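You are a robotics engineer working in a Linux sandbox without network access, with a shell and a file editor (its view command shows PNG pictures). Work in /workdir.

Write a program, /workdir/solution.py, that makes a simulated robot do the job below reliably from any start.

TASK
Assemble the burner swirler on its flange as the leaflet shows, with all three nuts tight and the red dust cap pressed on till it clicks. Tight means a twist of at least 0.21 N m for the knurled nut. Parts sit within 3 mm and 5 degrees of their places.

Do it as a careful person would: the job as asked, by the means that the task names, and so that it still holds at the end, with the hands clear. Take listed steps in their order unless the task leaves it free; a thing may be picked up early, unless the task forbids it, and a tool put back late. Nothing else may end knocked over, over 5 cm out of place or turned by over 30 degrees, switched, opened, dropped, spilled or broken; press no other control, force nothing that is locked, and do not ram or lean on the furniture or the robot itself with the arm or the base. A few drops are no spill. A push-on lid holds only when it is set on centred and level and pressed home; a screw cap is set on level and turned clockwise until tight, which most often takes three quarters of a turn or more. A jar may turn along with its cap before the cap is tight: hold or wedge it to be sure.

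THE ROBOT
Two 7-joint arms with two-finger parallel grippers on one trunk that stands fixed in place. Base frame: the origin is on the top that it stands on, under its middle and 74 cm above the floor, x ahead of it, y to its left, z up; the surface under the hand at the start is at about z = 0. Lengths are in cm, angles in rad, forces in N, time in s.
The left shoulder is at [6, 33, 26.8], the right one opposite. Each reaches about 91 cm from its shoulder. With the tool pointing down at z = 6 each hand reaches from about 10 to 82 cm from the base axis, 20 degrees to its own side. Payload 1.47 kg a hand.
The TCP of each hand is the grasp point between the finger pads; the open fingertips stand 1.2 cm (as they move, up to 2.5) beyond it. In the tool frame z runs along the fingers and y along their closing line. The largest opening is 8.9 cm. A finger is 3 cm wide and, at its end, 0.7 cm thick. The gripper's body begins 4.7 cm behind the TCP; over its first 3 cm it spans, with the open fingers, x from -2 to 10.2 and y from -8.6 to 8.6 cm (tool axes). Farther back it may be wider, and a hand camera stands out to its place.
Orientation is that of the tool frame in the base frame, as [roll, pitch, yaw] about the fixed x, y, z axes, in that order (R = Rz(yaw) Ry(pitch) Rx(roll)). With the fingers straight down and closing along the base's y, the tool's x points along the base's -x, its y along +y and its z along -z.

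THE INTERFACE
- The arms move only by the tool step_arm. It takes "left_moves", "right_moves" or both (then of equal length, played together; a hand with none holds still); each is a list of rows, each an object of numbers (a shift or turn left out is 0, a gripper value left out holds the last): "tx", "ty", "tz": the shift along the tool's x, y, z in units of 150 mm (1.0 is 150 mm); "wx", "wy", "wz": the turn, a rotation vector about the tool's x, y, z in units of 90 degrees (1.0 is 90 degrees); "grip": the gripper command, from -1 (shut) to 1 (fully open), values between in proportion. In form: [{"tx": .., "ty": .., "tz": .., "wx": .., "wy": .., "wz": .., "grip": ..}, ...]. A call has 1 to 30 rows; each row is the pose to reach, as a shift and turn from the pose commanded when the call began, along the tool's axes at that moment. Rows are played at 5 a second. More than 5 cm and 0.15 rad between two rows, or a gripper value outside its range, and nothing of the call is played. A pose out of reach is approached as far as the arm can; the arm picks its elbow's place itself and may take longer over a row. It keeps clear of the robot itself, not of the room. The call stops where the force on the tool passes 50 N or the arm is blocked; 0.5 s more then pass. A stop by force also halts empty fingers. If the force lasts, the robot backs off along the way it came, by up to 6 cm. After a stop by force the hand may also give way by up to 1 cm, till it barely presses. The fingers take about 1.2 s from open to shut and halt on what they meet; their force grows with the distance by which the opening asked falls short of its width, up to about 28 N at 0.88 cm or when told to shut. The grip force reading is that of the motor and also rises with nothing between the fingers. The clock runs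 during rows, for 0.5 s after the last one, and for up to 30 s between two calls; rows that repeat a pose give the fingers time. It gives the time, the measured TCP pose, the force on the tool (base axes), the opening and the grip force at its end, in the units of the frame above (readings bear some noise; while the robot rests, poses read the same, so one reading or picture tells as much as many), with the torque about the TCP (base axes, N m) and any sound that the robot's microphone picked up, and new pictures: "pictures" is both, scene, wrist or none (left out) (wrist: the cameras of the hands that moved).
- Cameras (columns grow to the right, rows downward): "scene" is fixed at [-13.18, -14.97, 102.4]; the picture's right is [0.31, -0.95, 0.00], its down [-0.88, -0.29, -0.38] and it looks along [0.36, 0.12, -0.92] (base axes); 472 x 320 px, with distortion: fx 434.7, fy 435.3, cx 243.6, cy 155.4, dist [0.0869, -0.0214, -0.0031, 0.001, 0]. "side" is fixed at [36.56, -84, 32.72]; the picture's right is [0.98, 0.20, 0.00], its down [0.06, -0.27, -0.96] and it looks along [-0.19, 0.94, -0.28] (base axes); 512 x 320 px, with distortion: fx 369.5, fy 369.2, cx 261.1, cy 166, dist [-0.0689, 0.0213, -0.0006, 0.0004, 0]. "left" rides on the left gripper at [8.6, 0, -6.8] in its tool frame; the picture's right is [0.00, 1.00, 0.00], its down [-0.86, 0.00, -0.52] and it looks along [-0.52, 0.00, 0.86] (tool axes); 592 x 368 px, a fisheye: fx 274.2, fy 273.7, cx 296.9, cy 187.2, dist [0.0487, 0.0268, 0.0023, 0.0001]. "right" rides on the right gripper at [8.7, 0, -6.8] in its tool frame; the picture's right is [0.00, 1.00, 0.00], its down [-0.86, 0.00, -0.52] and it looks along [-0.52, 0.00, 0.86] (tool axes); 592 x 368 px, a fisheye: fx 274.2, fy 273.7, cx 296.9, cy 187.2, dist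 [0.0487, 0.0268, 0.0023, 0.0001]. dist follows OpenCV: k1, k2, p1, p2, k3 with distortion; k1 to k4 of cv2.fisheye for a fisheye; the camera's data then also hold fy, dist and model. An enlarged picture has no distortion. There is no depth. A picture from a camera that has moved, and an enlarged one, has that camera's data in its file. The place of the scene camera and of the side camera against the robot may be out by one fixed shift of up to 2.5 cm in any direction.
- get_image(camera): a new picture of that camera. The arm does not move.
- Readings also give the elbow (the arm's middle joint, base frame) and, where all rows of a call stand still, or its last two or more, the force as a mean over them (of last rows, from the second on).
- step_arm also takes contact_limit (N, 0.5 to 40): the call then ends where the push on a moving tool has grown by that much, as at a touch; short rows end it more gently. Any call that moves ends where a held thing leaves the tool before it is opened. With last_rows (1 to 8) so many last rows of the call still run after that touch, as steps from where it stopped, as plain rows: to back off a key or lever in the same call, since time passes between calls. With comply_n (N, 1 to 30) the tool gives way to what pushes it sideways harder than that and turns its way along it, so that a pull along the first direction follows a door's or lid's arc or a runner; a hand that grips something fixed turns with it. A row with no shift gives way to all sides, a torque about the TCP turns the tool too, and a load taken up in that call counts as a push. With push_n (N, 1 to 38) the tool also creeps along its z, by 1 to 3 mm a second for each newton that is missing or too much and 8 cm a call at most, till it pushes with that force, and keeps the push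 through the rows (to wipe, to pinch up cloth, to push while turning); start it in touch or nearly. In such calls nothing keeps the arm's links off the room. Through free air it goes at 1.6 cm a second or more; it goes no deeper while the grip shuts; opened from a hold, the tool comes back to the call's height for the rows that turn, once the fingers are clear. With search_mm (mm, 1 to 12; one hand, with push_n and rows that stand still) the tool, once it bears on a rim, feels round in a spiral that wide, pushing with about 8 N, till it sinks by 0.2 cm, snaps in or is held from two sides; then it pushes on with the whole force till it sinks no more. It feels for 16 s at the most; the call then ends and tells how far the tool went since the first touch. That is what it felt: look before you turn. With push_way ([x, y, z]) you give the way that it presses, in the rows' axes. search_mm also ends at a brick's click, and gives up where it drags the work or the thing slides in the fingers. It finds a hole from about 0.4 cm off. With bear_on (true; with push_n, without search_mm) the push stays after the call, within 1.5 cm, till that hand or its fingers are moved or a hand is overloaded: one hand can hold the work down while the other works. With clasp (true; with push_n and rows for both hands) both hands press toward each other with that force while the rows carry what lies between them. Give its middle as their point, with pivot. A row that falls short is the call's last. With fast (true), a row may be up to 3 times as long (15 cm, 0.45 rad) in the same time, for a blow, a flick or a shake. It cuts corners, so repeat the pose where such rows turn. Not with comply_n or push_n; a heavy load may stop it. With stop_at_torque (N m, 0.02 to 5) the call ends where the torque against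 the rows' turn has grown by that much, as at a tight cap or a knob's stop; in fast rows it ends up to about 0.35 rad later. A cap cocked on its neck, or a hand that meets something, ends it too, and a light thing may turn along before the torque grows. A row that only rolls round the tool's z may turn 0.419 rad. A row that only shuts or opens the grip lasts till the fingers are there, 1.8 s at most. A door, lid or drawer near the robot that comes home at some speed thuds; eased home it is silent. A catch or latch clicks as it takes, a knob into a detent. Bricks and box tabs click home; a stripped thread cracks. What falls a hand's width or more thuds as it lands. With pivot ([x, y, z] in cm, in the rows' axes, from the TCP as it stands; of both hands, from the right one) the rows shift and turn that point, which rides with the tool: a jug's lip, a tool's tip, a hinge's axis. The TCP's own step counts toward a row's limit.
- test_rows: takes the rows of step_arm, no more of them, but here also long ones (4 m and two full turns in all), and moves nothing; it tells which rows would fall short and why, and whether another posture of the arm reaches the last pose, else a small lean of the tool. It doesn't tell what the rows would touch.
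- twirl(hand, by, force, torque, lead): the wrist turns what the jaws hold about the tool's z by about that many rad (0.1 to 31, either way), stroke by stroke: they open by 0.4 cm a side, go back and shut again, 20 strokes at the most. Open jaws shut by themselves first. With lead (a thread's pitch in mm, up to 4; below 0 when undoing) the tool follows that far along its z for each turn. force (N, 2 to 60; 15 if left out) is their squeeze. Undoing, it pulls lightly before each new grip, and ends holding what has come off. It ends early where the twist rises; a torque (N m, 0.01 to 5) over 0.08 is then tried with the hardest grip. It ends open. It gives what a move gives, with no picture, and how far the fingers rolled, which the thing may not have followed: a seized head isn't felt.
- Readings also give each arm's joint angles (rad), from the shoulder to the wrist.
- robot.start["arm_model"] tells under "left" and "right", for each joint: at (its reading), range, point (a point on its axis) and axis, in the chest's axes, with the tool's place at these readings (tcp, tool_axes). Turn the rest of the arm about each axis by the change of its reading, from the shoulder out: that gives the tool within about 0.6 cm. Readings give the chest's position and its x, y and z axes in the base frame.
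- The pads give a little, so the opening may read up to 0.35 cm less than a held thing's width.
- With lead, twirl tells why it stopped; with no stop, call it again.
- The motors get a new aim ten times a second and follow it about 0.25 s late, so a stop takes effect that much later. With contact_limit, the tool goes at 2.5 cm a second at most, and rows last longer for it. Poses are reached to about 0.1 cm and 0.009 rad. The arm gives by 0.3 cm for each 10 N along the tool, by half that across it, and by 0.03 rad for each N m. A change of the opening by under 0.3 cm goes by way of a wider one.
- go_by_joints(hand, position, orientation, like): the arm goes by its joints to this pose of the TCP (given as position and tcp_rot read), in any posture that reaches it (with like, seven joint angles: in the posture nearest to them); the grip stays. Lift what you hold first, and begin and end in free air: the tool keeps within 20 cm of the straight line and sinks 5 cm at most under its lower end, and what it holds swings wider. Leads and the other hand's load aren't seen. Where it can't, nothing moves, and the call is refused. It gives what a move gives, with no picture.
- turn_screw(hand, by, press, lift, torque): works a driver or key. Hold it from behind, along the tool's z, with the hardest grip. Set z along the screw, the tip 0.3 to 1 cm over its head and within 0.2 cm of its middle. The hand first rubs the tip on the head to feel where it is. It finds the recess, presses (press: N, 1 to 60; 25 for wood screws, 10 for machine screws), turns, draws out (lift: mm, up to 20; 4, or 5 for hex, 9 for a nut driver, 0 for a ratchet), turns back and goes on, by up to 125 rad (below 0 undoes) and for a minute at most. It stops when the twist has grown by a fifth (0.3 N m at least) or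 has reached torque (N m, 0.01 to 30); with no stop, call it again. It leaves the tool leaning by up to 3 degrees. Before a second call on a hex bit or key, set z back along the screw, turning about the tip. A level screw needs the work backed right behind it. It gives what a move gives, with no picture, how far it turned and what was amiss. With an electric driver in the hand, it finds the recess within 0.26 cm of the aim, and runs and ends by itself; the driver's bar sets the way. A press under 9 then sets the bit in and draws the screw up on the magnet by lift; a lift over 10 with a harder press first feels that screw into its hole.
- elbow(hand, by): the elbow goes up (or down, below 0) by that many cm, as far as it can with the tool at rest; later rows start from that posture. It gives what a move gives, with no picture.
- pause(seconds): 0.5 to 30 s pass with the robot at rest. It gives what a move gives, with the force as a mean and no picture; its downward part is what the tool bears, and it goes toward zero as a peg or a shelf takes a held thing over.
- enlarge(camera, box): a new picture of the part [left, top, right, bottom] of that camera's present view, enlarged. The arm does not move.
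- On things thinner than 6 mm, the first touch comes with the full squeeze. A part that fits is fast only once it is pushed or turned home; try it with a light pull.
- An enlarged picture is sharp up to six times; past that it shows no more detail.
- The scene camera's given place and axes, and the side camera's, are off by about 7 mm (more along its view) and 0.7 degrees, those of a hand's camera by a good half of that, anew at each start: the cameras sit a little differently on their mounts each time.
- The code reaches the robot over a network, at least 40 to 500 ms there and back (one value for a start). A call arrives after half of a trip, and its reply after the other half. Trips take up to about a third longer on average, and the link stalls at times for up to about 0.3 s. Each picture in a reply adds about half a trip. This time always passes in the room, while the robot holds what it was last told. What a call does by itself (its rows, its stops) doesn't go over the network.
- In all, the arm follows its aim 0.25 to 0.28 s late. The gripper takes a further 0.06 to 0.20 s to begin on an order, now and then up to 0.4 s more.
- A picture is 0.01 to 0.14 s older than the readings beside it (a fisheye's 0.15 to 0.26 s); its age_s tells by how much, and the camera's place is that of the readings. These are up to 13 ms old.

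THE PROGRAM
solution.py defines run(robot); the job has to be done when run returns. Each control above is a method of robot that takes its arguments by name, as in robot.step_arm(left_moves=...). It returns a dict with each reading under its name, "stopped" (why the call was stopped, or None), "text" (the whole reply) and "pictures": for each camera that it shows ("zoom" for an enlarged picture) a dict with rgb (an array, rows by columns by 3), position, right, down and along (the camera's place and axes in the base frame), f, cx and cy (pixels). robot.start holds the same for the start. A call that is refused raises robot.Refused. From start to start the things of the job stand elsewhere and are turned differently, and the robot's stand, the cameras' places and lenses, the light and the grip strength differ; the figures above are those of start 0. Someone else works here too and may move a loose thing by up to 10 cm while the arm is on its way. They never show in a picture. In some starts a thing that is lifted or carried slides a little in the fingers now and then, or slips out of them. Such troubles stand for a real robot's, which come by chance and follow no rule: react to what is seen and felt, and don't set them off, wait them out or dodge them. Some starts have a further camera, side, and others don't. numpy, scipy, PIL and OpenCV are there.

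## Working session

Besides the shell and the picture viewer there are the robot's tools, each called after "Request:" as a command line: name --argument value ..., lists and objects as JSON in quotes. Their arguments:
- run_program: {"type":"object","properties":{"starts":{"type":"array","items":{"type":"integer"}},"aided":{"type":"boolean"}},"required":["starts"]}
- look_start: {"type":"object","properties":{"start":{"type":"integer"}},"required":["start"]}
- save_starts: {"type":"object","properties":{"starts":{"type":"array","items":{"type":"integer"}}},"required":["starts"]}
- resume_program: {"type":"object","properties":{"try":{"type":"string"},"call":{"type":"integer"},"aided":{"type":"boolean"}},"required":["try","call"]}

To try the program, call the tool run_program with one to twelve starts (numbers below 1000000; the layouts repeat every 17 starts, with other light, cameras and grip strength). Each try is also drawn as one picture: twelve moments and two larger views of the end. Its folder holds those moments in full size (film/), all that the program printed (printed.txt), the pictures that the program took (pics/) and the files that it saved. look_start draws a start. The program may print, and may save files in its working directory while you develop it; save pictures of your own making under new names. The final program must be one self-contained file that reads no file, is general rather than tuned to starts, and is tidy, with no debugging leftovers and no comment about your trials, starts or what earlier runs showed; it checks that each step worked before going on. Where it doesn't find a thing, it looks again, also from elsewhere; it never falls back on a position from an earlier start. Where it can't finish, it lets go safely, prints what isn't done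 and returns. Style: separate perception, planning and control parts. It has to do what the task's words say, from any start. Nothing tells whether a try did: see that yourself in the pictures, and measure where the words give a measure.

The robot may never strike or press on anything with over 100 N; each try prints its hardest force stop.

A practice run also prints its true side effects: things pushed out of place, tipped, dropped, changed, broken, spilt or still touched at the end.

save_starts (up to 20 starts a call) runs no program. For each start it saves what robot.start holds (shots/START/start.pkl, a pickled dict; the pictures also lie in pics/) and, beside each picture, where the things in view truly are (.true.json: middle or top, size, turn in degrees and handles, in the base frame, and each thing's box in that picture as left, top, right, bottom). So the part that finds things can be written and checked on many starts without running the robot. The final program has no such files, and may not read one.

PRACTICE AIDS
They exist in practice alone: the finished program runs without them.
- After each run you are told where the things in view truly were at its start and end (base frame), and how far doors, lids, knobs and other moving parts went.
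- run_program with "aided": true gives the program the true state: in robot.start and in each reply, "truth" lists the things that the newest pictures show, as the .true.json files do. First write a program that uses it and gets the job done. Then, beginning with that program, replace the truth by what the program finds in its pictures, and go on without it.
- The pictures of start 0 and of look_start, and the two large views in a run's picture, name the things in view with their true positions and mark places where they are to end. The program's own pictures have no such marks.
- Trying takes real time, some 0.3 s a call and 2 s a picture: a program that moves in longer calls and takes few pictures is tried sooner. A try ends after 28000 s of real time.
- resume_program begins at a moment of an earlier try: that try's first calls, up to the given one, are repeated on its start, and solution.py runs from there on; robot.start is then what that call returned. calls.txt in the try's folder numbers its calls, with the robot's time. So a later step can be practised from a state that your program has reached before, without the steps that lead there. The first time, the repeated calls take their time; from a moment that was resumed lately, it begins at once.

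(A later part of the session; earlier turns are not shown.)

Request:
run_program --starts '[0,2,4,6,7,8,9,11,12,14,15,16]' --aided true

```text
start 0: the program ran to its end; ended at 1115 s after 764 calls; force stops 0; side effects: none; picture: runs/025_start0/film.png
truly, at the start (base frame, cm): burner flange middle [18.9, 6.2, 3.5], turned 82.0 degrees; swirl vane middle [22.5, 35.7, 3.2], turned 0.0 degrees; swirl vane middle [22.5, 32.1, 3.2], turned 0.0 degrees; swirl vane middle [22.5, 28.5, 3.2], turned 0.0 degrees; swirl vane middle [22.5, 24.9, 3.2], turned 0.0 degrees; swirl vane middle [22.5, 21.3, 3.2], turned 0.0 degrees; swirl vane middle [17.1, 33.9, 3.2], turned 0.0 degrees; swirl vane middle [17.1, 30.3, 3.2], turned 0.0 degrees; swirl vane middle [17.1, 26.7, 3.2], turned 0.0 degrees; swirl vane middle [17.1, 23.1, 3.2], turned 0.0 degrees; hub cone middle [30.0, 27.7, 1.6], turned -17.0 degrees; fuel nozzle middle [15.9, 49.0, 1.6], turned -150.0 degrees; outlet cover middle [23.0, -16.9, 2.0], turned -88.0 degrees; copper seal ring middle [1.7, 23.7, 0.5], turned -18.0 degrees; knurled nut middle [1.6, -18.8, 0.8], turned 71.0 degrees; knurled nut middle [15.0, -31.4, 0.8], turned 96.0 degrees
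truly, at the end (base frame, cm): burner flange middle [18.9, 6.2, 3.5], turned 82.0 degrees; swirl vane middle [23.7, 8.2, 3.0], turned 63.0 degrees; swirl vane middle [21.8, 1.9, 3.0], turned -17.0 degrees; swirl vane middle [17.8, 11.3, 3.0], turned 142.0 degrees; swirl vane middle [18.3, 1.1, 3.0], turned -57.0 degrees; swirl vane middle [21.3, 10.9, 3.0], turned 103.0 degrees; swirl vane middle [14.8, 9.4, 3.0], turned 3.0 degrees; swirl vane middle [15.2, 2.7, 3.0], turned 83.0 degrees; swirl vane middle [13.7, 5.9, 3.0], turned 42.0 degrees; swirl vane middle [23.9, 4.7, 3.0], turned 22.0 degrees; hub cone middle [18.9, 6.3, 2.6], turned -45.0 degrees; fuel nozzle middle [18.9, 6.3, 4.6], turned 128.0 degrees; outlet cover middle [19.6, 7.1, 6.9], turned -38.0 degrees; copper seal ring middle [1.7, 23.7, 0.5], turned -18.0 degrees; knurled nut middle [21.9, -1.2, 6.4], turned 101.0 degrees; knurled nut middle [15.0, -31.4, 0.8], turned 96.0 degrees
the hub cone is not where it was; looking for it
Not done: the right arm refuses that posture.
calls 724 real 1818

start 2: the program ran to its end; ended at 1258 s after 773 calls; force stops 0; side effects: none; picture: runs/025_start2/film.png
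truly, at the start (base frame, cm): burner flange middle [31.0, 19.7, 3.5], turned 177.0 degrees; swirl vane middle [25.8, 49.0, 3.2], turned 17.0 degrees; swirl vane middle [26.8, 45.5, 3.2], turned 17.0 degrees; swirl vane middle [27.9, 42.1, 3.2], turned 17.0 degrees; swirl vane middle [28.9, 38.6, 3.2], turned 17.0 degrees; swirl vane middle [30.0, 35.2, 3.2], turned 17.0 degrees; swirl vane middle [21.1, 45.7, 3.2], turned 17.0 degrees; swirl vane middle [22.2, 42.2, 3.2], turned 17.0 degrees; swirl vane middle [23.2, 38.8, 3.2], turned 17.0 degrees; swirl vane middle [24.3, 35.4, 3.2], turned 17.0 degrees; hub cone middle [4.7, 45.3, 1.6], turned 145.0 degrees; fuel nozzle middle [20.6, 77.4, 1.6], turned 156.0 degrees; outlet cover middle [22.5, -1.5, 2.0], turned -12.0 degrees; copper seal ring middle [31.0, 62.3, 0.5], turned -150.0 degrees; knurled nut middle [9.8, 24.9, 0.8], turned -155.0 degrees; knurled nut middle [41.3, 4.3, 0.8], turned 57.0 degrees
truly, at the end (base frame, cm): burner flange middle [31.0, 19.8, 3.5], turned 177.0 degrees; swirl vane middle [35.0, 16.3, 3.0], turned -2.0 degrees; swirl vane middle [31.8, 14.7, 3.0], turned -41.0 degrees; swirl vane middle [35.1, 23.0, 3.0], turned 77.0 degrees; swirl vane middle [28.3, 15.4, 3.0], turned -82.0 degrees; swirl vane middle [36.2, 19.6, 3.0], turned 38.0 degrees; swirl vane middle [32.1, 24.9, 3.0], turned -62.0 degrees; swirl vane middle [26.2, 21.7, 3.0], turned 17.0 degrees; swirl vane middle [26.1, 18.1, 3.0], turned 57.0 degrees; swirl vane middle [28.5, 24.3, 3.0], turned -22.0 degrees; fuel nozzle middle [31.0, 19.7, 4.6], turned 168.0 degrees; outlet cover middle [30.1, 20.3, 6.9], turned 58.0 degrees; copper seal ring middle [31.0, 62.3, 0.5], turned -150.0 degrees; knurled nut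 middle [9.8, 24.9, 0.8], turned -155.0 degrees; knurled nut middle [30.7, 11.8, 6.4], turned 80.0 degrees; knurled nut middle [38.1, 23.5, 6.4], turned 84.0 degrees
the nut is not where it was; looking for it
Not done: the left arm refuses that posture.
calls 733 real 1928

start 4: the program ran to its end; ended at 1464 s after 972 calls; force stops 0; side effects: none; picture: runs/025_start4/film.png
truly, at the start (base frame, cm): burner flange middle [27.1, 17.9, 3.5], turned -115.0 degrees; swirl vane middle [25.4, 49.2, 3.2], turned 6.0 degrees; swirl vane middle [25.7, 45.6, 3.2], turned 6.0 degrees; swirl vane middle [26.0, 42.0, 3.2], turned 6.0 degrees; swirl vane middle [26.4, 38.4, 3.2], turned 6.0 degrees; swirl vane middle [26.7, 34.8, 3.2], turned 6.0 degrees; swirl vane middle [20.2, 46.9, 3.2], turned 6.0 degrees; swirl vane middle [20.5, 43.3, 3.2], turned 6.0 degrees; swirl vane middle [20.8, 39.7, 3.2], turned 6.0 degrees; swirl vane middle [21.2, 36.1, 3.2], turned 6.0 degrees; hub cone middle [34.4, 34.0, 1.6], turned 179.0 degrees; fuel nozzle middle [19.1, 62.3, 1.6], turned 14.0 degrees; outlet cover middle [12.8, -15.1, 2.0], turned 178.0 degrees; copper seal ring middle [11.0, 58.4, 0.5], turned 14.0 degrees; knurled nut middle [20.9, -2.3, 0.8], turned -166.0 degrees; knurled nut middle [41.0, -19.3, 0.8], turned -33.0 degrees
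truly, at the end (base frame, cm): burner flange middle [27.2, 17.9, 3.5], turned -116.0 degrees; swirl vane middle [30.3, 13.7, 3.0], turned -15.0 degrees; swirl vane middle [32.2, 16.6, 3.0], turned 26.0 degrees; swirl vane middle [26.8, 12.8, 3.0], turned -54.0 degrees; swirl vane middle [31.9, 20.1, 3.0], turned 66.0 degrees; swirl vane middle [23.0, 20.9, 3.0], turned 4.0 degrees; swirl vane middle [23.6, 14.2, 3.0], turned -94.0 degrees; swirl vane middle [29.4, 22.6, 3.0], turned -74.0 degrees; swirl vane middle [22.1, 17.4, 3.0], turned 45.0 degrees; swirl vane middle [25.9, 22.9, 3.0], turned -35.0 degrees; hub cone middle [27.2, 17.9, 2.6], turned 33.0 degrees; fuel nozzle middle [27.1, 17.9, 4.6], turned -177.0 degrees; outlet cover middle [28.2, 17.3, 6.9], turned -116.0 degrees; copper seal ring middle [27.2, 17.9, 5.9], turned 161.0 degrees; knurled nut middle [26.6, 25.9, 6.4], turned -133.0 degrees; knurled nut middle [20.6, 13.4, 6.4], turned -11.0 degrees
the nut is not where it was; looking for it
calls 935 real 2199

start 6: the program ran to its end; ended at 600 s after 376 calls; force stops 0; side effects: none; picture: runs/025_start6/film.png
truly, at the start (base frame, cm): burner flange middle [36.8, 17.0, 3.5], turned -136.0 degrees; swirl vane middle [55.1, 40.4, 3.2], turned -53.0 degrees; swirl vane middle [52.3, 38.2, 3.2], turned -53.0 degrees; swirl vane middle [49.4, 36.0, 3.2], turned -53.0 degrees; swirl vane middle [46.5, 33.8, 3.2], turned -53.0 degrees; swirl vane middle [43.7, 31.6, 3.2], turned -53.0 degrees; swirl vane middle [50.4, 43.6, 3.2], turned -53.0 degrees; swirl vane middle [47.5, 41.4, 3.2], turned -53.0 degrees; swirl vane middle [44.7, 39.2, 3.2], turned -53.0 degrees; swirl vane middle [41.8, 37.0, 3.2],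 turned -53.0 degrees; hub cone middle [71.2, 30.3, 1.6], turned -66.0 degrees; fuel nozzle middle [54.0, 53.7, 1.6], turned -18.0 degrees; outlet cover middle [23.0, -3.3, 2.0], turned 132.0 degrees; copper seal ring middle [57.4, 31.1, 0.5], turned 57.0 degrees; knurled nut middle [-7.3, -4.0, 0.8], turned -77.0 degrees; knurled nut middle [17.0, -26.2, 0.8], turned 110.0 degrees
truly, at the end (base frame, cm): burner flange middle [36.8, 17.0, 3.5], turned -136.0 degrees; swirl vane middle [34.6, 12.3, 3.0], turned -75.0 degrees; swirl vane middle [32.1, 14.8, 3.0], turned -114.0 degrees; swirl vane middle [38.1, 12.0, 3.0], turned -35.0 degrees; swirl vane middle [46.5, 33.8, 3.2], turned -53.0 degrees; swirl vane middle [31.8, 18.3, 3.0], turned 25.0 degrees; swirl vane middle [37.3, 22.2, 3.0], turned -55.0 degrees; swirl vane middle [42.0, 17.4, 3.0], turned -135.0 degrees; swirl vane middle [40.5, 20.6, 3.0], turned -94.0 degrees; swirl vane middle [33.8, 21.3, 3.0], turned -15.0 degrees; hub cone middle [71.2, 30.3, 1.6], turned -66.0 degrees; fuel nozzle middle [54.0, 53.7, 1.6], turned -18.0 degrees; outlet cover middle [23.0, -3.3, 2.0], turned 132.0 degrees; copper seal ring middle [57.4, 31.1, 0.5], turned 57.0 degrees; knurled nut middle [-7.3, -4.0, 0.8], turned -77.0 degrees; knurled nut middle [17.0, -26.2, 0.8], turned 110.0 degrees
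the vane has left the fingers; looking for it
the vane is not where it was; looking for it
the vane is not where it was; looking for it
Not done: no free way for the arm.
calls 376 real 1163

start 7: the program ran to its end; ended at 523 s after 328 calls; force stops 0; side effects: none; picture: runs/025_start7/film.png
truly, at the start (base frame, cm): burner flange middle [24.9, 17.0, 3.5], turned -94.0 degrees; swirl vane middle [22.5, 45.7, 3.2], turned 0.0 degrees; swirl vane middle [22.5, 42.1, 3.2], turned 0.0 degrees; swirl vane middle [22.5, 38.5, 3.2], turned 0.0 degrees; swirl vane middle [22.5, 34.9, 3.2], turned 0.0 degrees; swirl vane middle [22.5, 31.3, 3.2], turned 0.0 degrees; swirl vane middle [17.1, 43.9, 3.2], turned 0.0 degrees; swirl vane middle [17.1, 40.3, 3.2], turned 0.0 degrees; swirl vane middle [17.1, 36.7, 3.2], turned 0.0 degrees; swirl vane middle [17.1, 33.1, 3.2], turned 0.0 degrees; hub cone middle [27.0, 55.0, 1.6], turned 29.0 degrees; fuel nozzle middle [29.3, 63.6, 1.6], turned 154.0 degrees; outlet cover middle [22.4, -9.5, 2.0], turned 171.0 degrees; copper seal ring middle [19.4, 53.2, 0.5], turned 22.0 degrees; knurled nut middle [14.9, -26.9, 0.8], turned 1.0 degrees; knurled nut middle [9.4, -19.7, 0.8], turned -82.0 degrees
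truly, at the end (base frame, cm): burner flange middle [24.9, 17.0, 3.5], turned -94.0 degrees; swirl vane middle [30.0, 17.7, 3.0], turned -134.0 degrees; swirl vane middle [26.4, 12.0, 3.0], turned -33.0 degrees; swirl vane middle [28.4, 20.9, 3.0], turned -94.0 degrees; swirl vane middle [25.2, 22.2, 3.0], turned -53.0 degrees; swirl vane middle [29.2, 14.2, 3.0], turned 7.0 degrees; swirl vane middle [22.8, 12.3, 3.0], turned -73.0 degrees; swirl vane middle [16.9, 40.3, 3.6], turned -4.0 degrees; swirl vane middle [17.1, 36.7, 3.2], turned 0.0 degrees; swirl vane middle [17.1, 33.1, 3.2], turned 0.0 degrees; hub cone middle [27.0, 55.0, 1.6], turned 29.0 degrees; fuel nozzle middle [29.3, 63.6, 1.6], turned 154.0 degrees; outlet cover middle [22.4, -9.5, 2.0], turned 171.0 degrees; copper seal ring middle [19.4, 53.2, 0.5], turned 22.0 degrees; knurled nut middle [14.9, -26.9, 0.8], turned 1.0 degrees; knurled nut middle [9.4, -19.7, 0.8], turned -82.0 degrees
the vane has left the fingers; looking for it
the vane is not where it was; looking for it
the vane is not where it was; looking for it
Not done: no hand can bring the vane to its place.
calls 328 real 1027

start 8: the program ran to its end; ended at 1345 s after 904 calls; force stops 0; side effects: none; picture: runs/025_start8/film.png
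truly, at the start (base frame, cm): burner flange middle [38.4, 13.5, 3.5], turned -45.0 degrees; swirl vane middle [58.0, 32.4, 3.2], turned -75.0 degrees; swirl vane middle [54.5, 31.5, 3.2], turned -75.0 degrees; swirl vane middle [51.1, 30.6, 3.2], turned -75.0 degrees; swirl vane middle [47.6, 29.7, 3.2], turned -75.0 degrees; swirl vane middle [44.1, 28.7, 3.2], turned -75.0 degrees; swirl vane middle [54.9, 37.2, 3.2], turned -75.0 degrees; swirl vane middle [51.4, 36.3, 3.2], turned -75.0 degrees; swirl vane middle [47.9, 35.3, 3.2], turned -75.0 degrees; swirl vane middle [44.5, 34.4, 3.2], turned -75.0 degrees; hub cone middle [53.7, 60.8, 1.6], turned -127.0 degrees; fuel nozzle middle [33.0, 26.9, 1.6], turned -11.0 degrees; outlet cover middle [23.1, -3.1, 2.0], turned -158.0 degrees; copper seal ring middle [38.6, 49.9, 0.5], turned 149.0 degrees; knurled nut middle [-1.2, 14.7, 0.8], turned -53.0 degrees; knurled nut middle [14.0, 24.7, 0.8], turned 139.0 degrees
truly, at the end (base frame, cm): burner flange middle [38.4, 13.5, 3.5], turned -46.0 degrees; swirl vane middle [34.1, 10.5, 3.0], turned -104.0 degrees; swirl vane middle [33.3, 14.0, 3.0], turned -145.0 degrees; swirl vane middle [37.7, 18.5, 3.0], turned 135.0 degrees; swirl vane middle [40.6, 8.8, 3.0], turned -25.0 degrees; swirl vane middle [37.1, 8.5, 3.0], turned -64.0 degrees; swirl vane middle [34.8, 17.2, 3.0], turned 176.0 degrees; swirl vane middle [41.3, 17.7, 3.0], turned -85.0 degrees; swirl vane middle [43.2, 11.3, 3.0], turned 16.0 degrees; swirl vane middle [43.4, 14.9, 3.0], turned -124.0 degrees; hub cone middle [38.4, 13.6, 2.6], turned -164.0 degrees; fuel nozzle middle [38.4, 13.6, 4.6], turned -49.0 degrees; outlet cover middle [38.7, 12.5, 6.9], turned -166.0 degrees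; copper seal ring middle [38.5, 13.6, 5.9], turned -46.0 degrees; knurled nut middle [40.4, 5.8, 6.4], turned -165.0 degrees; knurled nut middle [44.1, 19.1, 6.4], turned 67.0 degrees
calls 870 real 2061

start 9: the program ran to its end; ended at 1282 s after 910 calls; force stops 0; side effects: none; picture: runs/025_start9/film.png
truly, at the start (base frame, cm): burner flange middle [30.4, 20.7, 3.5], turned -88.0 degrees; swirl vane middle [38.1, 50.1, 3.2], turned -6.0 degrees; swirl vane middle [37.7, 46.5, 3.2], turned -6.0 degrees; swirl vane middle [37.3, 43.0, 3.2], turned -6.0 degrees; swirl vane middle [36.9, 39.4, 3.2], turned -6.0 degrees; swirl vane middle [36.5, 35.8, 3.2], turned -6.0 degrees; swirl vane middle [32.6, 48.9, 3.2], turned -6.0 degrees; swirl vane middle [32.2, 45.3, 3.2], turned -6.0 degrees; swirl vane middle [31.8, 41.8, 3.2], turned -6.0 degrees; swirl vane middle [31.4, 38.2, 3.2], turned -6.0 degrees; hub cone middle [13.6, 65.7, 1.6], turned -25.0 degrees; fuel nozzle middle [35.6, 59.0, 1.6], turned -65.0 degrees; outlet cover middle [20.5, -1.7, 2.0], turned -160.0 degrees; copper seal ring middle [22.4, 70.1, 0.5], turned -86.0 degrees; knurled nut middle [21.8, -30.2, 0.8], turned 21.0 degrees; knurled nut middle [41.7, 2.3, 0.8], turned 54.0 degrees
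truly, at the end (base frame, cm): burner flange middle [30.4, 20.7, 3.5], turned -88.0 degrees; swirl vane middle [26.0, 17.8, 3.0], turned -107.0 degrees; swirl vane middle [33.5, 24.9, 3.0], turned -87.0 degrees; swirl vane middle [35.0, 18.4, 3.0], turned 13.0 degrees; swirl vane middle [32.6, 16.1, 3.0], turned -27.0 degrees; swirl vane middle [28.8, 15.7, 3.0], turned -66.0 degrees; swirl vane middle [35.4, 21.9, 3.0], turned -126.0 degrees; swirl vane middle [30.1, 25.9, 3.0], turned -47.0 degrees; swirl vane middle [26.8, 24.5, 3.0], turned -7.0 degrees; swirl vane middle [25.2, 21.3, 3.0], turned 33.0 degrees; hub cone middle [30.4, 20.7, 2.6], turned -150.0 degrees; fuel nozzle middle [30.3, 20.7, 4.6], turned -144.0 degrees; outlet cover middle [31.5, 20.8, 6.9], turned -88.0 degrees; copper seal ring middle [30.4, 20.8, 5.9], turned 147.0 degrees; knurled nut middle [26.6, 13.6, 6.4], turned -4.0 degrees; knurled nut middle [26.1, 27.5, 6.4], turned 66.0 degrees
calls 874 real 2019

start 11: the program ran to its end; ended at 777 s after 451 calls; force stops 0; side effects: none; picture: runs/025_start11/film.png
truly, at the start (base frame, cm): burner flange middle [34.2, 16.8, 3.5], turned -135.0 degrees; swirl vane middle [59.8, 38.3, 3.2], turned -64.0 degrees; swirl vane middle [56.6, 36.8, 3.2], turned -64.0 degrees; swirl vane middle [53.4, 35.2, 3.2], turned -64.0 degrees; swirl vane middle [50.1, 33.6, 3.2], turned -64.0 degrees; swirl vane middle [46.9, 32.1, 3.2], turned -64.0 degrees; swirl vane middle [55.9, 42.4, 3.2], turned -64.0 degrees; swirl vane middle [52.6, 40.8, 3.2], turned -64.0 degrees; swirl vane middle [49.4, 39.3, 3.2], turned -64.0 degrees; swirl vane middle [46.2, 37.7, 3.2], turned -64.0 degrees; hub cone middle [45.0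, 48.1, 1.6], turned -128.0 degrees; fuel nozzle middle [28.3, 33.5, 1.6], turned 157.0 degrees; outlet cover middle [21.1, -1.6, 2.0], turned -149.0 degrees; copper seal ring middle [67.1, 61.6, 0.5], turned -145.0 degrees; knurled nut middle [10.7, -12.2, 0.8], turned 102.0 degrees; knurled nut middle [-3.7, -15.9, 0.8], turned 166.0 degrees
truly, at the end (base frame, cm): burner flange middle [34.2, 16.8, 3.5], turned -135.0 degrees; swirl vane middle [34.5, 21.9, 3.0], turned -55.0 degrees; swirl vane middle [35.5, 11.7, 3.0], turned -34.0 degrees; swirl vane middle [39.3, 17.3, 3.0], turned -135.0 degrees; swirl vane middle [29.2, 18.0, 3.0], turned -155.0 degrees; swirl vane middle [40.9, 27.3, 0.3], turned -16.0 degrees; swirl vane middle [29.5, 14.5, 3.0], turned -115.0 degrees; swirl vane middle [37.8, 20.5, 3.0], turned -95.0 degrees; swirl vane middle [32.0, 12.0, 3.0], turned -75.0 degrees; swirl vane middle [31.1, 21.0, 3.0], turned 165.0 degrees; hub cone middle [45.0, 48.1, 1.6], turned -128.0 degrees; fuel nozzle middle [28.3, 33.5, 1.6], turned 157.0 degrees; outlet cover middle [21.1, -1.6, 2.0], turned -149.0 degrees; copper seal ring middle [67.1, 61.6, 0.5], turned -145.0 degrees; knurled nut middle [10.7, -12.2, 0.8], turned 102.0 degrees; knurled nut middle [-3.7, -15.9, 0.8], turned 166.0 degrees
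the vane has left the fingers; looking for it
the vane is not where it was; looking for it
the vane is not where it was; looking for it
the vane is not where it was; looking for it
the vane is not where it was; looking for it
the vane is not where it was; looking for it
Not done: the vane could not be fitted.
calls 451 real 1380

start 12: the program ran to its end; ended at 1779 s after 943 calls; force stops 0; side effects: none; picture: runs/025_start12/film.png
truly, at the start (base frame, cm): burner flange middle [24.3, 10.1, 3.5], turned 20.0 degrees; swirl vane middle [21.8, 44.6, 3.2], turned 12.0 degrees; swirl vane middle [22.6, 41.0, 3.2], turned 12.0 degrees; swirl vane middle [23.3, 37.5, 3.2], turned 12.0 degrees; swirl vane middle [24.1, 34.0, 3.2], turned 12.0 degrees; swirl vane middle [24.9, 30.5, 3.2], turned 12.0 degrees; swirl vane middle [16.9, 41.7, 3.2], turned 12.0 degrees; swirl vane middle [17.7, 38.1, 3.2], turned 12.0 degrees; swirl vane middle [18.4, 34.6, 3.2], turned 12.0 degrees; swirl vane middle [19.2, 31.1, 3.2], turned 12.0 degrees; hub cone middle [26.3, 61.7, 1.6], turned -175.0 degrees; fuel nozzle middle [34.0, 26.1, 1.6], turned 117.0 degrees; outlet cover middle [38.9, -31.5, 2.0], turned -148.0 degrees; copper seal ring middle [34.6, 55.0, 0.5], turned 33.0 degrees; knurled nut middle [20.5, -34.3, 0.8], turned -147.0 degrees; knurled nut middle [28.3, -11.5, 0.8], turned 28.0 degrees
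truly, at the end (base frame, cm): burner flange middle [24.4, 10.1, 3.5], turned 20.0 degrees; swirl vane middle [28.3, 13.5, 3.0], turned -98.0 degrees; swirl vane middle [29.6, 10.2, 3.0], turned -138.0 degrees; swirl vane middle [25.4, 5.0, 3.0], turned -38.0 degrees; swirl vane middle [25.2, 15.2, 3.0], turned -59.0 degrees; swirl vane middle [21.7, 14.5, 3.0], turned -18.0 degrees; swirl vane middle [28.4, 6.8, 3.0], turned 0.0 degrees; swirl vane middle [19.5, 11.7, 3.0], turned 22.0 degrees; swirl vane middle [21.9, 5.5, 3.0], turned -78.0 degrees; swirl vane middle [19.6, 8.2, 3.0], turned 61.0 degrees; hub cone middle [24.4, 10.0, 2.6], turned -170.0 degrees; fuel nozzle middle [24.5, 10.0, 4.6], turned 78.0 degrees; outlet cover middle [25.5, 9.9, 6.9], turned -99.0 degrees; copper seal ring middle [24.5, 10.0, 5.9], turned -52.0 degrees; knurled nut middle [21.6, 17.6, 6.4], turned 118.0 degrees; knurled nut middle [19.3, 3.9, 6.4], turned -12.0 degrees
calls 911 real 2397

start 14: the program ran to its end; ended at 1318 s after 913 calls; force stops 0; side effects: none; picture: runs/025_start14/film.png
truly, at the start (base frame, cm): burner flange middle [25.9, 21.5, 3.5], turned -85.0 degrees; swirl vane middle [25.3, 50.2, 3.2], turned 4.0 degrees; swirl vane middle [25.5, 46.6, 3.2], turned 4.0 degrees; swirl vane middle [25.8, 43.0, 3.2], turned 4.0 degrees; swirl vane middle [26.0, 39.4, 3.2], turned 4.0 degrees; swirl vane middle [26.2, 35.8, 3.2], turned 4.0 degrees; swirl vane middle [20.0, 48.1, 3.2], turned 4.0 degrees; swirl vane middle [20.2, 44.5, 3.2], turned 4.0 degrees; swirl vane middle [20.5, 40.9, 3.2], turned 4.0 degrees; swirl vane middle [20.7, 37.3, 3.2], turned 4.0 degrees; hub cone middle [36.9, 56.6, 1.6], turned 51.0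 degrees; fuel nozzle middle [35.9, 36.9, 1.6], turned 145.0 degrees; outlet cover middle [16.5, -0.4, 2.0], turned 163.0 degrees; copper seal ring middle [6.5, 46.3, 0.5], turned 63.0 degrees; knurled nut middle [39.2, -6.9, 0.8], turned -52.0 degrees; knurled nut middle [48.3, -12.1, 0.8], turned 68.0 degrees
truly, at the end (base frame, cm): burner flange middle [25.9, 21.5, 3.5], turned -86.0 degrees; swirl vane middle [30.7, 19.3, 3.0], turned -166.0 degrees; swirl vane middle [28.2, 16.8, 3.0], turned -26.0 degrees; swirl vane middle [30.9, 22.8, 3.0], turned -126.0 degrees; swirl vane middle [25.5, 26.6, 3.0], turned -45.0 degrees; swirl vane middle [24.6, 16.4, 3.0], turned -65.0 degrees; swirl vane middle [28.9, 25.8, 3.0], turned -85.0 degrees; swirl vane middle [22.3, 25.1, 3.0], turned -5.0 degrees; swirl vane middle [21.7, 18.4, 3.0], turned -105.0 degrees; swirl vane middle [20.8, 21.9, 3.0], turned 36.0 degrees; hub cone middle [26.0, 21.5, 2.6], turned -51.0 degrees; fuel nozzle middle [26.0, 21.5, 4.6], turned 112.0 degrees; outlet cover middle [25.5, 20.4, 6.9], turned 154.0 degrees; copper seal ring middle [25.9, 21.4, 5.9], turned -83.0 degrees; knurled nut middle [22.5, 14.3, 6.4], turned -30.0 degrees; knurled nut middle [21.4, 28.1, 6.4], turned 56.0 degrees
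calls 878 real 2056

start 15: the program ran to its end; ended at 1455 s after 932 calls; force stops 0; side effects: none; picture: runs/025_start15/film.png
truly, at the start (base frame, cm): burner flange middle [35.2, 16.3, 3.5], turned -74.0 degrees; swirl vane middle [40.3, 47.0, 3.2], turned -16.0 degrees; swirl vane middle [39.3, 43.5, 3.2], turned -16.0 degrees; swirl vane middle [38.3, 40.1, 3.2], turned -16.0 degrees; swirl vane middle [37.4, 36.6, 3.2], turned -16.0 degrees; swirl vane middle [36.4, 33.1, 3.2], turned -16.0 degrees; swirl vane middle [34.6, 46.7, 3.2], turned -16.0 degrees; swirl vane middle [33.6, 43.3, 3.2], turned -16.0 degrees; swirl vane middle [32.7, 39.8, 3.2], turned -16.0 degrees; swirl vane middle [31.7, 36.3, 3.2], turned -16.0 degrees; hub cone middle [23.2, 52.8, 1.6], turned 40.0 degrees; fuel nozzle middle [40.4, 59.6, 1.6], turned 179.0 degrees; outlet cover middle [19.1, -7.4, 2.0], turned 97.0 degrees; copper seal ring middle [32.1, 59.2, 0.5], turned -84.0 degrees; knurled nut middle [16.6, 11.8, 0.8], turned -52.0 degrees; knurled nut middle [47.1, -20.3, 0.8], turned 122.0 degrees
truly, at the end (base frame, cm): burner flange middle [35.2, 16.3, 3.5], turned -75.0 degrees; swirl vane middle [40.3, 15.1, 3.0], turned -154.0 degrees; swirl vane middle [37.3, 21.0, 3.0], turned -73.0 degrees; swirl vane middle [33.7, 21.3, 3.0], turned -34.0 degrees; swirl vane middle [30.1, 15.7, 3.0], turned -133.0 degrees; swirl vane middle [30.9, 19.2, 3.0], turned 6.0 degrees; swirl vane middle [31.7, 12.5, 3.0], turned -93.0 degrees; swirl vane middle [34.9, 11.1, 3.0], turned -54.0 degrees; swirl vane middle [39.9, 18.6, 3.0], turned 67.0 degrees; swirl vane middle [38.3, 12.1, 3.0], turned -14.0 degrees; hub cone middle [35.2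, 16.2, 2.6], turned 15.0 degrees; fuel nozzle middle [35.2, 16.2, 4.6], turned 113.0 degrees; outlet cover middle [35.1, 15.3, 6.9], turned 165.0 degrees; copper seal ring middle [35.3, 16.3, 5.9], turned 164.0 degrees; knurled nut middle [43.0, 18.4, 6.4], turned -103.0 degrees; knurled nut middle [29.5, 21.9, 6.4], turned 178.0 degrees
the nut has left the fingers; looking for it
calls 898 real 2148

start 16: the program ran to its end; ended at 1394 s after 852 calls; force stops 0; side effects: none; picture: runs/025_start16/film.png
truly, at the start (base frame, cm): burner flange middle [25.3, 10.5, 3.5], turned -129.0 degrees; swirl vane middle [48.2, 30.5, 3.2], turned -45.0 degrees; swirl vane middle [45.7, 28.0, 3.2], turned -45.0 degrees; swirl vane middle [43.1, 25.5, 3.2], turned -45.0 degrees; swirl vane middle [40.6, 22.9, 3.2], turned -45.0 degrees; swirl vane middle [38.0, 20.4, 3.2], turned -45.0 degrees; swirl vane middle [43.1, 33.1, 3.2], turned -45.0 degrees; swirl vane middle [40.6, 30.5, 3.2], turned -45.0 degrees; swirl vane middle [38.0, 28.0, 3.2], turned -45.0 degrees; swirl vane middle [35.5, 25.5, 3.2], turned -45.0 degrees; hub cone middle [44.6, 13.4, 1.6], turned -75.0 degrees; fuel nozzle middle [23.0, 29.6, 1.6], turned -157.0 degrees; outlet cover middle [14.4, -15.3, 2.0], turned -23.0 degrees; copper seal ring middle [51.4, 51.8, 0.5], turned -130.0 degrees; knurled nut middle [-8.3, 3.1, 0.8], turned -93.0 degrees; knurled nut middle [-5.3, -14.9, 0.8], turned 5.0 degrees
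truly, at the end (base frame, cm): burner flange middle [25.3, 10.5, 3.5], turned -129.0 degrees; swirl vane middle [20.2, 11.2, 3.0], turned -148.0 degrees; swirl vane middle [21.0, 7.8, 3.0], turned -108.0 degrees; swirl vane middle [29.9, 8.0, 3.0], turned 13.0 degrees; swirl vane middle [21.8, 14.4, 3.0], turned -8.0 degrees; swirl vane middle [28.5, 14.5, 3.0], turned -87.0 degrees; swirl vane middle [23.7, 5.5, 3.0], turned -69.0 degrees; swirl vane middle [27.2, 5.7, 3.0], turned -29.0 degrees; swirl vane middle [30.2, 11.7, 3.0], turned 52.0 degrees; swirl vane middle [25.2, 15.6, 3.0], turned -48.0 degrees; hub cone middle [25.3, 10.5, 2.6], turned -85.0 degrees; fuel nozzle middle [25.4, 10.5, 4.6], turned -166.0 degrees; outlet cover middle [25.4, 11.6, 6.9], turned -9.0 degrees; copper seal ring middle [51.4, 51.8, 0.5], turned -130.0 degrees; knurled nut middle [-8.3, 3.1, 0.8], turned -93.0 degrees; knurled nut middle [31.5, 5.4, 6.4], turned 95.0 degrees
the vane does not sit in its place; taking it again
the hub cone has left the fingers; looking for it
the nut has left the fingers; looking for it
Not done: no hand can bring the nut to its place.
calls 820 real 2056
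```

```bash
cd /workdir; ls; wc -l src/*.py
```

```text
dev
layouts.txt
pics
runs
shots
solution.py
src
start0
tmp
  129 src/00_head.py
  349 src/10_models.py
  219 src/20_perception.py
  193 src/25_survey.py
  174 src/30_planning.py
  105 src/35_grasps.py
  213 src/40_control.py
  113 src/50_survey_moves.py
  191 src/60_skills.py
   67 src/70_job.py
 1753 total
```

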